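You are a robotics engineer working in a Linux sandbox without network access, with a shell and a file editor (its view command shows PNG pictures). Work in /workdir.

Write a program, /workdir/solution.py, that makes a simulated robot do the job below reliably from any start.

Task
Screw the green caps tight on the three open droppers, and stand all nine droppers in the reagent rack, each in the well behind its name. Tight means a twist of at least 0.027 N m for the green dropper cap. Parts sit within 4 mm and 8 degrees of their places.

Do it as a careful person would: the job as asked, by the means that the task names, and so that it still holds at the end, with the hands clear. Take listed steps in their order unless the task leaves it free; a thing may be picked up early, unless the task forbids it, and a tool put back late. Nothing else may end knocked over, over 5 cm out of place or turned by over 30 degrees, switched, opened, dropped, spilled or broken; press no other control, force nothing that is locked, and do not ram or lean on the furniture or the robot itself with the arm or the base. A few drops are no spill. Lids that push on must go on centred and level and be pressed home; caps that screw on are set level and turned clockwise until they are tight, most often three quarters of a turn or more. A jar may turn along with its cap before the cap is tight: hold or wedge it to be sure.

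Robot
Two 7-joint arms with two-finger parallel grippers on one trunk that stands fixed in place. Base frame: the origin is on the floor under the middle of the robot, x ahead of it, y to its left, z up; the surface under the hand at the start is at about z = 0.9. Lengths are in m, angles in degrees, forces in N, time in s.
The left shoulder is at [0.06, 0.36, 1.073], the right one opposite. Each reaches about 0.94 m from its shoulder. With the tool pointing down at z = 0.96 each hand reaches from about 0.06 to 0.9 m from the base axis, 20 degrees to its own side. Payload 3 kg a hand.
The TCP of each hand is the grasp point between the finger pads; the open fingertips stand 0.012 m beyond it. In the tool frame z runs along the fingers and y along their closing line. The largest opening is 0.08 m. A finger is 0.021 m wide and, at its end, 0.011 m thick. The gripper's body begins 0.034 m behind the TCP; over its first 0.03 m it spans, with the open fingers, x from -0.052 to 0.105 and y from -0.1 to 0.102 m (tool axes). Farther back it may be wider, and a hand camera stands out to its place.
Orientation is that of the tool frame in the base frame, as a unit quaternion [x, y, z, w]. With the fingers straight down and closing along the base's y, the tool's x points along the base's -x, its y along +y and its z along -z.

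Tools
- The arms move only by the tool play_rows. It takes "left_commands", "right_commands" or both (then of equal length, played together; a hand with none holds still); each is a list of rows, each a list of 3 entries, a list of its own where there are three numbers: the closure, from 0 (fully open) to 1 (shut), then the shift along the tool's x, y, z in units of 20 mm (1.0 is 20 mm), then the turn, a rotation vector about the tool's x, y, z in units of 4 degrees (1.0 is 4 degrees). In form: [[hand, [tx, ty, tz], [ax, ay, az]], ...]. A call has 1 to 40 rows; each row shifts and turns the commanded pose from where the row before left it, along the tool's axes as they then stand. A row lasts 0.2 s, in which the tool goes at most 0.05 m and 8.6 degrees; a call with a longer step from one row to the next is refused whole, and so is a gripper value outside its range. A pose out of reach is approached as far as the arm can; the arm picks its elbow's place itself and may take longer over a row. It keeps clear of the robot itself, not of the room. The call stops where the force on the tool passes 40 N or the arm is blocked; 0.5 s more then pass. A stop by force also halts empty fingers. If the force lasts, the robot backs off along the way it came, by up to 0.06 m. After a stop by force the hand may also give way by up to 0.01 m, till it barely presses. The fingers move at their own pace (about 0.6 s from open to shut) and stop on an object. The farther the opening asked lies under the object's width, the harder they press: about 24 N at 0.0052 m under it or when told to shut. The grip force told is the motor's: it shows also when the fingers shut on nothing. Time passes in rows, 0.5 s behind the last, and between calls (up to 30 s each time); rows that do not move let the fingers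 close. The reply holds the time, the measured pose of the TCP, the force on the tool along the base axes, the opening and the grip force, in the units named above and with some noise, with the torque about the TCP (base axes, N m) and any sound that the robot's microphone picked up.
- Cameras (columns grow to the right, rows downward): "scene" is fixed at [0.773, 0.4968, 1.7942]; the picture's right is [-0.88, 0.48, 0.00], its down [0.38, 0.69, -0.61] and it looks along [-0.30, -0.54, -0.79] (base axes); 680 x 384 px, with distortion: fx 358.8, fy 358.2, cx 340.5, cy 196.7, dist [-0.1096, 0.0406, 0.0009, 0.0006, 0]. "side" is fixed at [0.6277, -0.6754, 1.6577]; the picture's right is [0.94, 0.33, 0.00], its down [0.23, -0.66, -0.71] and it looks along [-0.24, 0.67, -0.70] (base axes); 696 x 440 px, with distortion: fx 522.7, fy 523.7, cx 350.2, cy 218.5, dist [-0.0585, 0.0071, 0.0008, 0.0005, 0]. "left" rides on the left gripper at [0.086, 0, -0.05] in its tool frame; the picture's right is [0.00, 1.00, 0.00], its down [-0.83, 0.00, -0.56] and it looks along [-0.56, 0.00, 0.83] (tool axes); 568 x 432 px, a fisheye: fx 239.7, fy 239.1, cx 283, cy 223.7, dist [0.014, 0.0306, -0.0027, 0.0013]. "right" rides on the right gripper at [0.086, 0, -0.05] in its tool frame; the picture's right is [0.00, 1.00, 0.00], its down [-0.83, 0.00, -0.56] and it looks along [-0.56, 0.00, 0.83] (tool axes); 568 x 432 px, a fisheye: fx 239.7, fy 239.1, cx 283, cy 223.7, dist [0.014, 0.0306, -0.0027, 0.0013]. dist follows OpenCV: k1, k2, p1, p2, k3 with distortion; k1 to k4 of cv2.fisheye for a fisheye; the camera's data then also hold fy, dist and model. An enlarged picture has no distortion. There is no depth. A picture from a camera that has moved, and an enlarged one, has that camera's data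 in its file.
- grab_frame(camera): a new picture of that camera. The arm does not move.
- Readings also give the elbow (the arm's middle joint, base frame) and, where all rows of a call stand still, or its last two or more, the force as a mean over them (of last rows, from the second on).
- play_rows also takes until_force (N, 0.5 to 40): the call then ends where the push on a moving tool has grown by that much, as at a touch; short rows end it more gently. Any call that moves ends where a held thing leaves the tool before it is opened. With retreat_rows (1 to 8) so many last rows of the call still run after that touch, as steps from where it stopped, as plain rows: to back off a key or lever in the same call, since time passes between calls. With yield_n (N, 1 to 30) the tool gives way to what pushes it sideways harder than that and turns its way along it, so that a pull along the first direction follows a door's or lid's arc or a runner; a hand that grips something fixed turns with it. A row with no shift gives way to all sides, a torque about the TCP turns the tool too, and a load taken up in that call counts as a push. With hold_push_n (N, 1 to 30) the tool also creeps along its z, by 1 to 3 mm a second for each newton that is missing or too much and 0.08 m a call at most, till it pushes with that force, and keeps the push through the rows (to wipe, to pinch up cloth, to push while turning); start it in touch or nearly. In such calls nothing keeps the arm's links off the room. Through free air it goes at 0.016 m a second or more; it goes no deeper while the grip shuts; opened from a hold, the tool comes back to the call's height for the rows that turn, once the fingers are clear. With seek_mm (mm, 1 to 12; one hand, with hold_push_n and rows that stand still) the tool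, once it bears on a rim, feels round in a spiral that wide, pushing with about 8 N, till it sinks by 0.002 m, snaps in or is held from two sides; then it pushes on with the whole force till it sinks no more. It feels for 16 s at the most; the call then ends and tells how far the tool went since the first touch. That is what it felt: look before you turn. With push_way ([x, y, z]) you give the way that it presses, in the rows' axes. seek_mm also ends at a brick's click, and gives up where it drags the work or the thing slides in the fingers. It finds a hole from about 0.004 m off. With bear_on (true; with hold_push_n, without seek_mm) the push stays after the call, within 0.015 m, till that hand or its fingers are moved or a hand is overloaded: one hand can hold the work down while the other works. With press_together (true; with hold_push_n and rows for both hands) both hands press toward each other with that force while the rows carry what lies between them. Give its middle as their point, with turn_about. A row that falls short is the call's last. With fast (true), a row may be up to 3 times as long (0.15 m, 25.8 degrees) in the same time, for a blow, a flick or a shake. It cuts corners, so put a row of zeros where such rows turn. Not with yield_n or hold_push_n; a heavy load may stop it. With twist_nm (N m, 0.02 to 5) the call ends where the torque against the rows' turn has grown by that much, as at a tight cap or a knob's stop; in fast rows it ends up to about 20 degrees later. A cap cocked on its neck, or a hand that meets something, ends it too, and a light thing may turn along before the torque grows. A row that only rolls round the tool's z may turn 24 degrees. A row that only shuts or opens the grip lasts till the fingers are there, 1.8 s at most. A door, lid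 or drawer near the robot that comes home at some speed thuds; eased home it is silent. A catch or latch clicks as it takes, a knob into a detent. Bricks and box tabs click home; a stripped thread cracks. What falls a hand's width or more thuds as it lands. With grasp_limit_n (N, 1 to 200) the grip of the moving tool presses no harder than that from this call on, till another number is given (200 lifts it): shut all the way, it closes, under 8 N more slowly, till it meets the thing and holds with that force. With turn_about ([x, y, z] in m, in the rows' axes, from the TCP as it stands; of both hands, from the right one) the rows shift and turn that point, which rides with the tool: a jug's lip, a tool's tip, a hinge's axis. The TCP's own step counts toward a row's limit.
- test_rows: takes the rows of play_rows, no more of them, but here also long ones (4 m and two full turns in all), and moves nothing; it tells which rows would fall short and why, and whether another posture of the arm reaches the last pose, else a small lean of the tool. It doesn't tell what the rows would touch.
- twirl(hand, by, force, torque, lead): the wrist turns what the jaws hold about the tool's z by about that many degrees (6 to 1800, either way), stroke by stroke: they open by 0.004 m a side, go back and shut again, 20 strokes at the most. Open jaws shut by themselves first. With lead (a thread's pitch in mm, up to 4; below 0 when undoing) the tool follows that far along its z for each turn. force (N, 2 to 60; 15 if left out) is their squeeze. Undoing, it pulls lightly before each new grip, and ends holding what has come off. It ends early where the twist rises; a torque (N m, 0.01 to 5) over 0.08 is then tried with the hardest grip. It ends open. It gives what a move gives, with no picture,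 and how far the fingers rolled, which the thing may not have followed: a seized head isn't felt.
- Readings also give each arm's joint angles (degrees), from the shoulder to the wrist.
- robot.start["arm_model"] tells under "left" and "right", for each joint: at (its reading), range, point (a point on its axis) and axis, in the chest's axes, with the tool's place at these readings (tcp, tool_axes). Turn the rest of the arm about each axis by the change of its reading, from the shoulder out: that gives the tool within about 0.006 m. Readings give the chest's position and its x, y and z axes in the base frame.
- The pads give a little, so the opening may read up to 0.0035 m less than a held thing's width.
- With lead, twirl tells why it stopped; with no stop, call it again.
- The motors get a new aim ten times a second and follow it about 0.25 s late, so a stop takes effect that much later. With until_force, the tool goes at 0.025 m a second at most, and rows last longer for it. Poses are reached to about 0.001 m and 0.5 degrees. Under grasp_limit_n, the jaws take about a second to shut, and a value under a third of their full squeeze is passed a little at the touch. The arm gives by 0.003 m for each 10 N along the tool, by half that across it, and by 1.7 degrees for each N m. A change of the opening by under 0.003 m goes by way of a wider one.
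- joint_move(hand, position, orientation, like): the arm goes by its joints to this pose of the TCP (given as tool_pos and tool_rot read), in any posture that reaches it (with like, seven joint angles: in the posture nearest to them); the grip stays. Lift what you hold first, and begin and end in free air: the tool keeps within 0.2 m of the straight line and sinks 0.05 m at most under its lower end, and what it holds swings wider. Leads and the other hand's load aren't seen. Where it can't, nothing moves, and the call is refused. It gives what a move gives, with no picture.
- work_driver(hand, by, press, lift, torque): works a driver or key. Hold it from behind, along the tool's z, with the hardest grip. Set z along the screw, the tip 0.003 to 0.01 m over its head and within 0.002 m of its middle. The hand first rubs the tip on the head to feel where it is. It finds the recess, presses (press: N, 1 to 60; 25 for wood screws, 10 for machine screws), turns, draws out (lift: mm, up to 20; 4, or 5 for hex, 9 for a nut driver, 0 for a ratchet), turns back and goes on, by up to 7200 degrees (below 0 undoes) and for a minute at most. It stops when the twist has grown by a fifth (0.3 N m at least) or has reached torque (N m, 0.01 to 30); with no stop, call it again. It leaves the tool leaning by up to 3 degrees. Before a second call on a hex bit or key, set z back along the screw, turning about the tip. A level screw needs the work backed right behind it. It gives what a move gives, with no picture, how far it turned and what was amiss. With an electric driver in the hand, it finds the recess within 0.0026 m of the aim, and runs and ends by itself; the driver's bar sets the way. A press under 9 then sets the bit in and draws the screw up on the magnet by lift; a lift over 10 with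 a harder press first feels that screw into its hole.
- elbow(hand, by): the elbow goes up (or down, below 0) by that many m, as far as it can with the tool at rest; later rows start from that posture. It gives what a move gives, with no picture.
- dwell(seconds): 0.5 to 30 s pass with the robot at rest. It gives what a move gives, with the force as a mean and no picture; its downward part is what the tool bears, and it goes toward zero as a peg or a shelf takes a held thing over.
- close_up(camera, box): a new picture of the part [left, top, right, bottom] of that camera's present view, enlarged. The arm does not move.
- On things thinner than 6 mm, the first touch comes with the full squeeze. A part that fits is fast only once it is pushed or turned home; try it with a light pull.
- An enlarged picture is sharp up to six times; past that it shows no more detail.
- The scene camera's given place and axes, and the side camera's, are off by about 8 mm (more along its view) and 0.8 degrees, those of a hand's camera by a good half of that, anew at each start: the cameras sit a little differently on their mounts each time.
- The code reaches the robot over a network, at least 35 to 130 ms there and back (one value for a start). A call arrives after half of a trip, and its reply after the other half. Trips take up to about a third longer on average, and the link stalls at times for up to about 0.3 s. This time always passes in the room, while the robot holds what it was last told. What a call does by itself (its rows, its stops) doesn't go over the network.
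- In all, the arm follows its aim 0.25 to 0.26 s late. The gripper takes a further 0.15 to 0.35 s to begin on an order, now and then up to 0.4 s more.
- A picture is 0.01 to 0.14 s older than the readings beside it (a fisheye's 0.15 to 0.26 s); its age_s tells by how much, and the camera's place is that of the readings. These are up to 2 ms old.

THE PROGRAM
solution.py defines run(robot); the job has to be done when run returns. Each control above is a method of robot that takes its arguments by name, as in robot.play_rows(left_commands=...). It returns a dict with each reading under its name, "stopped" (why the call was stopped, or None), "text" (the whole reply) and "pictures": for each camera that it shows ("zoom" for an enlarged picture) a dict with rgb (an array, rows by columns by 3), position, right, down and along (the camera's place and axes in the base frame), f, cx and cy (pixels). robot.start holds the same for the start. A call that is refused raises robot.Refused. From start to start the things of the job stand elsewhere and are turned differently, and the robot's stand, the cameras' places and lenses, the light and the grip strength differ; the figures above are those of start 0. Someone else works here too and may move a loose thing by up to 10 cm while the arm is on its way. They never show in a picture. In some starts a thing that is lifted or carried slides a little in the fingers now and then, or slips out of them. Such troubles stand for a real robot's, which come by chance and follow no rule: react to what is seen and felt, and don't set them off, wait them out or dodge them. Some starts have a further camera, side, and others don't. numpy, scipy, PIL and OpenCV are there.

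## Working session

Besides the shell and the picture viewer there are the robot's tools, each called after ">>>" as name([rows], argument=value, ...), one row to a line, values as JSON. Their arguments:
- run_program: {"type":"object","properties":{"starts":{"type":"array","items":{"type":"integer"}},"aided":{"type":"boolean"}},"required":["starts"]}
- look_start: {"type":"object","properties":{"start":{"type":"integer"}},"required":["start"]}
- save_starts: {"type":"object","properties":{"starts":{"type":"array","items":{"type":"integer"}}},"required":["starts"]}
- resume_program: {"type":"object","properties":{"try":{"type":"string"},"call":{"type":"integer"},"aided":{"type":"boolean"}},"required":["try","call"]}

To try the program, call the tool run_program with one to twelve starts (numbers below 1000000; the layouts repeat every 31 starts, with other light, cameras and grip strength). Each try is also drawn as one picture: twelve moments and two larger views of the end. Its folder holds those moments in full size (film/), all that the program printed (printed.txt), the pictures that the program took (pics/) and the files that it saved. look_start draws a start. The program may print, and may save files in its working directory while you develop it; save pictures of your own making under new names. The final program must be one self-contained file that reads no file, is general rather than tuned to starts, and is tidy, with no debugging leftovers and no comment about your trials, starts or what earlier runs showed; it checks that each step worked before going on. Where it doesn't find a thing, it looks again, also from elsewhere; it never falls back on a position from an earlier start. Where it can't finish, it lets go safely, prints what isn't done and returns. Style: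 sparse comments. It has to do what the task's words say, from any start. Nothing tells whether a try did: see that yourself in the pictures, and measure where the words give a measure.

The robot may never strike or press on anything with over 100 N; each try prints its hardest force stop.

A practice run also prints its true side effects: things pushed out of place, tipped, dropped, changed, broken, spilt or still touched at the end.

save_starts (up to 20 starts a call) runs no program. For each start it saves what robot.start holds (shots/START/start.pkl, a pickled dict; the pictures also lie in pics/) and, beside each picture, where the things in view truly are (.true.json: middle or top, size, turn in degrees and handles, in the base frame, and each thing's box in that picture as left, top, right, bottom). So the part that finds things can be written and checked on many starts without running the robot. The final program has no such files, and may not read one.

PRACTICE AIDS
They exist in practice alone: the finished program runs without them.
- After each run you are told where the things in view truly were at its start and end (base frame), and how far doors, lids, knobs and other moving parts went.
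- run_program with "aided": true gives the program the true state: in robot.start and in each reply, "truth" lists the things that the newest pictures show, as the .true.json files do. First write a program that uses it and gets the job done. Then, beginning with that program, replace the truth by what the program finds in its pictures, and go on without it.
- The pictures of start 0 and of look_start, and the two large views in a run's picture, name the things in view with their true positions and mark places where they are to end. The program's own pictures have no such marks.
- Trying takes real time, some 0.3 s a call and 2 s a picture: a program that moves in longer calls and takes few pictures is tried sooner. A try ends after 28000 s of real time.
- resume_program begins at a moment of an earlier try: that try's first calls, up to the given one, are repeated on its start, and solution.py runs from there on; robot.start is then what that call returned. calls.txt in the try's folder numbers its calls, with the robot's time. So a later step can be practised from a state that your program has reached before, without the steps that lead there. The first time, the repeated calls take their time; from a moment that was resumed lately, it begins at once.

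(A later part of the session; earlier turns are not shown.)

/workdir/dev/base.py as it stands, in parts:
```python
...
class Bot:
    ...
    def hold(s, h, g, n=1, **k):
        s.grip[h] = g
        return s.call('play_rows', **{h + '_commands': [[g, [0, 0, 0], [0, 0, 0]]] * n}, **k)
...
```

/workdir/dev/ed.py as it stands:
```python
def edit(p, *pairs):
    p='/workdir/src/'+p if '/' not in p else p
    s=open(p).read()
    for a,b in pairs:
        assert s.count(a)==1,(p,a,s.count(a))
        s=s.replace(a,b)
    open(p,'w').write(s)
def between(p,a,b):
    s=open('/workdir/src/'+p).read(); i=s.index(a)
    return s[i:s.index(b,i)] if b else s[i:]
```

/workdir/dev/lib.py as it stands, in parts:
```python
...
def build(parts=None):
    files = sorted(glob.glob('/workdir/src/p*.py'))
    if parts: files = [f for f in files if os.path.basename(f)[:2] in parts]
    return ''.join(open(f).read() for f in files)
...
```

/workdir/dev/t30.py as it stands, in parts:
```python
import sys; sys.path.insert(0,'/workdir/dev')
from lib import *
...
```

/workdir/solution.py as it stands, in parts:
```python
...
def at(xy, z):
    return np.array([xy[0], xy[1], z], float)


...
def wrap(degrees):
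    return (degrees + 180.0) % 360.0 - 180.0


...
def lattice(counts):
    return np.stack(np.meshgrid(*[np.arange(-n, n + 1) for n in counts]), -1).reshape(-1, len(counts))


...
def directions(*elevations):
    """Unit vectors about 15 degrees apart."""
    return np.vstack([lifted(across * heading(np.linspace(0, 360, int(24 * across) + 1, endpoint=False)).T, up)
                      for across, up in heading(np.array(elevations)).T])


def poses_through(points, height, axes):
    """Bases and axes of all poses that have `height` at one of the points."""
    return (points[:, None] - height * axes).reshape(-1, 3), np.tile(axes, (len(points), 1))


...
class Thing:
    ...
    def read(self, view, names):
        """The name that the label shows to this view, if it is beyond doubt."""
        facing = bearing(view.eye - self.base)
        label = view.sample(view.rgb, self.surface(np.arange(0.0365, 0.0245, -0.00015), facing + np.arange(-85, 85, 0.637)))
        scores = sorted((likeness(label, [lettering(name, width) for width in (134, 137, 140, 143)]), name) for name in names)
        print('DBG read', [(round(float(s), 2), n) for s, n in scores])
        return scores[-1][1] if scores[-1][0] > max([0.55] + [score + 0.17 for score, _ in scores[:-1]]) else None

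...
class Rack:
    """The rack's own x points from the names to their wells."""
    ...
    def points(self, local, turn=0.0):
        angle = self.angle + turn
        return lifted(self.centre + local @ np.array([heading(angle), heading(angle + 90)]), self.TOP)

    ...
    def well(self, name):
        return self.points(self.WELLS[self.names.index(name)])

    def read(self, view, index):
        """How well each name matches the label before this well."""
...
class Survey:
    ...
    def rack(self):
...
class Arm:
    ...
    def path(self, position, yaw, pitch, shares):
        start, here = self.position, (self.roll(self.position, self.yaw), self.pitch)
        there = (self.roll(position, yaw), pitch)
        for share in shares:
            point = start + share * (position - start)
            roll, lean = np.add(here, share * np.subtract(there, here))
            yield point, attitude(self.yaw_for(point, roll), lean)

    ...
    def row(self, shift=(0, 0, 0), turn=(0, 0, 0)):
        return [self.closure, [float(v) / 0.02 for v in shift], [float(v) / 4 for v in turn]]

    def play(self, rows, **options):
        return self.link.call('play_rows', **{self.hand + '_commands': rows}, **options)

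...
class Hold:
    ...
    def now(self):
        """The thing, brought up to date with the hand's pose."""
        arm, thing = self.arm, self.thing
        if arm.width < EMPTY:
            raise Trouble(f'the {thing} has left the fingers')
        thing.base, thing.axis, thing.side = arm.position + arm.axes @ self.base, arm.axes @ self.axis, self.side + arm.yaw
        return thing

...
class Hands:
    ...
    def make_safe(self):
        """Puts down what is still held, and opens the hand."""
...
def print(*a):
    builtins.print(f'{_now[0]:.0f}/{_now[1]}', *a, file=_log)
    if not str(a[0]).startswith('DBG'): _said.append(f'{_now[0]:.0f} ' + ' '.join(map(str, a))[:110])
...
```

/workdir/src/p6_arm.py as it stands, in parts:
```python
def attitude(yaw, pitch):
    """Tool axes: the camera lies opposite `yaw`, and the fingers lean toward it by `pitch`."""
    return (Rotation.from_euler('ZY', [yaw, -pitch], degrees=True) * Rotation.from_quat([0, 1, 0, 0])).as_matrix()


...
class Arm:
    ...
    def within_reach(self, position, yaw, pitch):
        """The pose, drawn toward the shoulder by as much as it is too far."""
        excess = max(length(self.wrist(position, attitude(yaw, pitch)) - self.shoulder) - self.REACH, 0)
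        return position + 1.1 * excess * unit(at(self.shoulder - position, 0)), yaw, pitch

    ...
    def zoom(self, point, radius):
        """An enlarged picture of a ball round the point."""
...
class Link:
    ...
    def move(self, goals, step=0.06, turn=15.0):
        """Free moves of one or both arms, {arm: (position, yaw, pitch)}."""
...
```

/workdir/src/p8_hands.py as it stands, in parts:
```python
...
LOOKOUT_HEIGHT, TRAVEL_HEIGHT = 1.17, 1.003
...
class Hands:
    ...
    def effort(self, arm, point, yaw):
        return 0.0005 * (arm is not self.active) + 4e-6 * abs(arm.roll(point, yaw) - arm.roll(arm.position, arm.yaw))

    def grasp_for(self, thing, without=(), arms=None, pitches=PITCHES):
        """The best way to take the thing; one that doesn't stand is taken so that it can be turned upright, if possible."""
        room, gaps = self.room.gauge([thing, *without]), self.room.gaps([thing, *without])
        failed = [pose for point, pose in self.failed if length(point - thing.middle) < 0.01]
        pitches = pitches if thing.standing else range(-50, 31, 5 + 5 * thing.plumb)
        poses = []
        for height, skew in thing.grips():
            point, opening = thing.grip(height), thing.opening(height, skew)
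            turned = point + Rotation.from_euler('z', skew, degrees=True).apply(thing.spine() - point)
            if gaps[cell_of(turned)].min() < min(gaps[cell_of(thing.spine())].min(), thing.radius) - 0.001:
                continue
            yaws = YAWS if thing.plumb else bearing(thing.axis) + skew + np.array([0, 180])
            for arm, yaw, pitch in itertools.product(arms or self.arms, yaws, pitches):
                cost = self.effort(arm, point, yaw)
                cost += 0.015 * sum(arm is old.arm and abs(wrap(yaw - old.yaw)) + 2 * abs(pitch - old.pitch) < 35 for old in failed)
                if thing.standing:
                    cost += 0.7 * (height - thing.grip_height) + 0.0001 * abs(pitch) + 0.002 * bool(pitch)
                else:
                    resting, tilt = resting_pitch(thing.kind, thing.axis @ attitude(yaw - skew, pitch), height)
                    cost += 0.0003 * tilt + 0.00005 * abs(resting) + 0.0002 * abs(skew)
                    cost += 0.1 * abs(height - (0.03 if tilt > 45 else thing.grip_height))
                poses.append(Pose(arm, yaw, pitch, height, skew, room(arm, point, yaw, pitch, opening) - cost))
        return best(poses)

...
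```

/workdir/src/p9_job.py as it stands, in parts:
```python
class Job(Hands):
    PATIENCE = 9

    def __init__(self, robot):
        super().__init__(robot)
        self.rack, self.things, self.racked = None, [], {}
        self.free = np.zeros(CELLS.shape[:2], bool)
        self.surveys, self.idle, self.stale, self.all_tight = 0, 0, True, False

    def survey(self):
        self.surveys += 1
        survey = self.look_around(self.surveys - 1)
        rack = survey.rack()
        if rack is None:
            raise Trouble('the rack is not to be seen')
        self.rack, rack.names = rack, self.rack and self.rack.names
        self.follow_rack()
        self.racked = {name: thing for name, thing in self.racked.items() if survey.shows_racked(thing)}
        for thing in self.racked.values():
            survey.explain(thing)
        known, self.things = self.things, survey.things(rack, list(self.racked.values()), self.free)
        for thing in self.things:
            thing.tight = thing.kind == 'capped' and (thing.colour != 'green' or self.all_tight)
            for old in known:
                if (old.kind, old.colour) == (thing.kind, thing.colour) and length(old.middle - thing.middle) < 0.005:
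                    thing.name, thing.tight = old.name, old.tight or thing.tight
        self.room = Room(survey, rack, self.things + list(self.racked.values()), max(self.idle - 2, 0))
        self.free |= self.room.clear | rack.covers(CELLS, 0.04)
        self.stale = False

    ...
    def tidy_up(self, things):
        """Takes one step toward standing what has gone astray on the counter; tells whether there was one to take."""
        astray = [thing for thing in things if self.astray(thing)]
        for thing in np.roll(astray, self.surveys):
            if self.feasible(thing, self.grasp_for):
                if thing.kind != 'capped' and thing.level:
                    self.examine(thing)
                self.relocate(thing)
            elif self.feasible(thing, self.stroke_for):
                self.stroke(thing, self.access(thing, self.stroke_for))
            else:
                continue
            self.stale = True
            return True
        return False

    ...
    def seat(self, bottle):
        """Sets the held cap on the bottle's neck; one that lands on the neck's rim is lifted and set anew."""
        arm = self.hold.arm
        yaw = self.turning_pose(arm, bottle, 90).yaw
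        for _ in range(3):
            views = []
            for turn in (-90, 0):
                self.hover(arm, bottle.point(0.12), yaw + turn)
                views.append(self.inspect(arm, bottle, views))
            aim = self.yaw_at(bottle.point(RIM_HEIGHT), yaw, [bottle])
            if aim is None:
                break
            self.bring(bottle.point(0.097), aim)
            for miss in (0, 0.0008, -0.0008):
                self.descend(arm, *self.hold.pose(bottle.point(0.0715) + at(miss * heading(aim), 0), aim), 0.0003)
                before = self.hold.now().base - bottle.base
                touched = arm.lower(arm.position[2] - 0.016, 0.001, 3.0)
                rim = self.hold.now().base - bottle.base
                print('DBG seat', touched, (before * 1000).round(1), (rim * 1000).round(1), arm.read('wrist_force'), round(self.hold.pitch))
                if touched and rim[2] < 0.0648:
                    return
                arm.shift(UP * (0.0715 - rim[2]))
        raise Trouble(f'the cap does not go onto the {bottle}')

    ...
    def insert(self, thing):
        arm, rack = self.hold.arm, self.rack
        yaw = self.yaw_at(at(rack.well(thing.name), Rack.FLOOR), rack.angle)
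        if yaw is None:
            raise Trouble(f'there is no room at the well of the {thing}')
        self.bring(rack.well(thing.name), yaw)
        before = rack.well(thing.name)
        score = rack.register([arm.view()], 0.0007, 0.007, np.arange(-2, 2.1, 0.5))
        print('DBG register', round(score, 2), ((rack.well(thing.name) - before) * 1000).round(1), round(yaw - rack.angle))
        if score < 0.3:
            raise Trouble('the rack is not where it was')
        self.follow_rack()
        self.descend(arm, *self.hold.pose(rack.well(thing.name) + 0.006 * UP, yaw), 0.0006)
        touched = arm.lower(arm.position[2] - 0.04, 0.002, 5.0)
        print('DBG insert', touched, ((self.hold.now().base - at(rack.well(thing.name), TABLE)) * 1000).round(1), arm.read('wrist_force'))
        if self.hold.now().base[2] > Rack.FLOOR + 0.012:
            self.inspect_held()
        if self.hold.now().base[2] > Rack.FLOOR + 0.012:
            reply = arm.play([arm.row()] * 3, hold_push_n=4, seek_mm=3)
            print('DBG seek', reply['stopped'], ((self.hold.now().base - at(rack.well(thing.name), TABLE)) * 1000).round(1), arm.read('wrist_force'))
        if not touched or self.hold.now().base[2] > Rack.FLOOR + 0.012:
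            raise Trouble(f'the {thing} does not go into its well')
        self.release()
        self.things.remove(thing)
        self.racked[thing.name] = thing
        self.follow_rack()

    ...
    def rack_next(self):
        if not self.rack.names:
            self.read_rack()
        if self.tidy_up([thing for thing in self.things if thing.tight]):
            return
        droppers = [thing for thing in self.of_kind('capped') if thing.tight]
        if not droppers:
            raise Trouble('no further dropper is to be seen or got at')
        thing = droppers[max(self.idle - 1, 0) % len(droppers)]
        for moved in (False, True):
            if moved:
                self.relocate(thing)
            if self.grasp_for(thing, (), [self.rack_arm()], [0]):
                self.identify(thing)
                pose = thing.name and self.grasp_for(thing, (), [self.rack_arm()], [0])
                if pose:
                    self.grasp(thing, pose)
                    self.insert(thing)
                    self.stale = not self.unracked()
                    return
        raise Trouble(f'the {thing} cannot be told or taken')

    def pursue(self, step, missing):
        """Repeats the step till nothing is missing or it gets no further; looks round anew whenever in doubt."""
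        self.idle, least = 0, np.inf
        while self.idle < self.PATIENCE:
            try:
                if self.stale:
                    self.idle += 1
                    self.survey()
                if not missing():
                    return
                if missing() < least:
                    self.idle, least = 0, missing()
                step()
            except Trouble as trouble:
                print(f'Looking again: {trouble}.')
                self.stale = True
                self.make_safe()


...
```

```bash
cd /workdir; cat > dev/e14.py <<'E'
import sys; sys.path.insert(0,'/workdir/dev')
from ed import edit
edit('src/p9_job.py',
 ("PATIENCE = 9", "PATIENCE = 18"),
 ("max(self.idle - 2, 0))", "max(self.idle // 2 - 2, 0))"),
 ("droppers[max(self.idle - 1, 0) % len(droppers)]", "droppers[max(self.idle // 2 - 1, 0) % len(droppers)]"),
 ("                self.stale = True\n                self.make_safe()", "                self.idle += 1\n                self.stale = True\n                self.make_safe()"),
 ("                before = self.hold.now().base - bottle.base\n", "                before = self.hold.now().base - bottle.base  # DBG\n"),
 ("        before = rack.well(thing.name)\n", "        before = rack.well(thing.name)  # DBG\n"),
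 ("            reply = arm.play([arm.row()] * 3, hold_push_n=4, seek_mm=3)", "            arm.play([arm.row()] * 3, hold_push_n=4, seek_mm=3)"),
 ("'DBG seek', reply['stopped'], ", "'DBG seek', "),
)
E
python3 dev/e14.py
cat > dev/mk.py <<'E'
import sys
sys.path.insert(0,'/workdir/dev')
from lib import build
src=build(None)
if sys.argv[1]=='clean':
    src=''.join(l for l in src.splitlines(True) if 'DBG' not in l)
for f in sys.argv[2:]: src+='\n\n'+open(f).read()
open('/workdir/solution.py','w').write(src)
compile(src,'solution.py','exec')
E
python3 dev/mk.py clean; wc solution.py; python3 -m pyflakes solution.py 2>&1 | head; python3 - <<'E'
import ast,re,collections
src=open('/workdir/solution.py').read()
t=ast.parse(src)
names=collections.Counter(re.findall(r'[A-Za-z_]\w*',src))
print([n for n,c in names.items() if c==1 and any(isinstance(x,(ast.FunctionDef,ast.ClassDef)) and x.name==n or isinstance(x,ast.Name) and isinstance(x.ctx,ast.Store) and x.id==n or isinstance(x,ast.Attribute) and isinstance(x.ctx,ast.Store) and x.attr==n for x in ast.walk(t))])
for f in ast.walk(t):
    if isinstance(f,ast.FunctionDef):
        st={x.id for x in ast.walk(f) if isinstance(x,ast.Name) and isinstance(x.ctx,ast.Store)}|{a.arg for a in f.args.args}
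        ld={x.id for x in ast.walk(f) if isinstance(x,ast.Name) and isinstance(x.ctx,ast.Load)}
        if st-ld-{'_'}: print(f.name, st-ld-{'_'})
print(max(map(len,src.splitlines())), sum(len(l)>130 for l in src.splitlines()))
E
```

```text
 1703  9741 85582 solution.py
python3.13: No module named pyflakes
['__str__', 'run']
tones {'self'}
refine {'self'}
descend {'self'}
inspect {'self'}
145 6
```

```bash
cd /workdir; awk 'length>128 {print FILENAME": "FNR": "$0}' solution.py; grep -n "#" solution.py
```

```text
solution.py: 724:             bases, axes = poses_through(cap + lattice((1, 1, 2)) * [0.003, 0.003, 0.004], 0.0715, directions(*range(-30, 91, 15)))
solution.py: 921:             skew = np.hypot(wrap(yaw - self.yaw), np.degrees(Rotation.from_matrix(self.axes.T @ attitude(self.yaw, pitch)).magnitude()))
solution.py: 1140:             self.link.move({arm: arm.within_reach(at(np.add((x, y), shift) * [1, arm.side], LOOKOUT_HEIGHT), (yaw + turn) * arm.side, pitch)
solution.py: 1239:                 cost += 0.015 * sum(arm is old.arm and abs(wrap(yaw - old.yaw)) + 2 * abs(pitch - old.pitch) < 35 for old in failed)
solution.py: 1517:         """Turns the cap, clockwise if above 0, pressing the bottle onto the counter; tells how far, and whether it met the stop."""
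solution.py: 1521:         stopped = arm.play(rows, hold_push_n=push, turn_about=[*self.hold.base[:2], 0.0], **{'twist_nm': 0.04} if degrees > 0 else {})['stopped']
solution.py: 1591:         scores = np.array([rack.read(arm.zoom(rack.points(well + Rack.LABEL), 0.033), index) for index, well in enumerate(Rack.WELLS)])
solution.py: 1608:                 cost = abs(wrap(side - thing.side)) + np.sum(np.maximum(90 - 3 * apart, 0) + 60 * (apart < 60) * (len(views) > 1))
214:            # An end that faces the view shows its far edge against the ground.
325:    # shape, height, radius, height of the usual grip
619:        # Low fringes round the known things are their shadows.
622:        # Even colour stops the rays without being tall: so the sponge, dark things and the floor beyond the edge.
713:            # The caps are of a stronger blue than the rack's top, and lighter than its shady parts.
1013:    # Margins and their merits. The clutter looks larger than it is, so a margin below zero may still do.
1069:# Where the left hand looks from (x, y, yaw, pitch); the right one's poses are mirrored.
1266:        # The closing fingers have centred it and set it square.
1311:        # The arm gives under its push; that is taken back first, so that the fingers don't drop.
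```

```bash
cd /workdir; cat > dev/e15.py <<'E'
import sys; sys.path.insert(0,'/workdir/dev')
from ed import edit
edit('src/p5_survey.py',
 ("""            bases, axes = poses_through(cap + lattice((1, 1, 2)) * [0.003, 0.003, 0.004], 0.0715, directions(*range(-30, 91, 15)))
""","""            centres = cap + lattice((1, 1, 2)) * [0.003, 0.003, 0.004]
            bases, axes = poses_through(centres, 0.0715, directions(*range(-30, 91, 15)))
"""))
edit('src/p6_arm.py',
 ("""            skew = np.hypot(wrap(yaw - self.yaw), np.degrees(Rotation.from_matrix(self.axes.T @ attitude(self.yaw, pitch)).magnitude()))
""","""            lean = np.degrees(Rotation.from_matrix(self.axes.T @ attitude(self.yaw, pitch)).magnitude())
            skew = np.hypot(wrap(yaw - self.yaw), lean)
"""))
edit('src/p8_hands.py',
 ("""            self.link.move({arm: arm.within_reach(at(np.add((x, y), shift) * [1, arm.side], LOOKOUT_HEIGHT), (yaw + turn) * arm.side, pitch)
""","""            self.link.move({arm: arm.within_reach(at(np.add((x, y), shift) * [1, arm.side], LOOKOUT_HEIGHT),
                                                  (yaw + turn) * arm.side, pitch)
"""),
 ("""                cost = self.effort(arm, point, yaw)
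                cost += 0.015 * sum(arm is old.arm and abs(wrap(yaw - old.yaw)) + 2 * abs(pitch - old.pitch) < 35 for old in failed)
""","""                tries = sum(arm is old.arm and abs(wrap(yaw - old.yaw)) + 2 * abs(pitch - old.pitch) < 35 for old in failed)
                cost = self.effort(arm, point, yaw) + 0.015 * tries
"""))
edit('src/p9_job.py',
 ('''"""Turns the cap, clockwise if above 0, pressing the bottle onto the counter; tells how far, and whether it met the stop."""''',
  '''"""Turns the cap, clockwise if above 0, while pressing the bottle down; tells how far, and whether it got tight."""'''),
 ("""        stopped = arm.play(rows, hold_push_n=push, turn_about=[*self.hold.base[:2], 0.0], **{'twist_nm': 0.04} if degrees > 0 else {})['stopped']
""","""        limit = {'twist_nm': self.TWIST} if degrees > 0 else {}
        stopped = arm.play(rows, hold_push_n=push, turn_about=[*self.hold.base[:2], 0.0], **limit)['stopped']
"""),
 ("    PATIENCE = 18\n", "    PATIENCE, TWIST = 18, 0.04\n"),
 ("""        scores = np.array([rack.read(arm.zoom(rack.points(well + Rack.LABEL), 0.033), index) for index, well in enumerate(Rack.WELLS)])
""","""        scores = np.array([rack.read(arm.zoom(rack.points(well + Rack.LABEL), 0.033), index)
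                           for index, well in enumerate(Rack.WELLS)])
"""),
 ("""                cost = abs(wrap(side - thing.side)) + np.sum(np.maximum(90 - 3 * apart, 0) + 60 * (apart < 60) * (len(views) > 1))
""","""                repeats = np.maximum(90 - 3 * apart, 0) + 60 * (apart < 60) * (len(views) > 1)
                cost = abs(wrap(side - thing.side)) + repeats.sum()
"""))
E
python3 dev/e15.py && python3 dev/mk.py clean && awk 'length>128' solution.py; grep -c DBG solution.py; cp solution.py tmp/clean_028.py
```

```text
0
```

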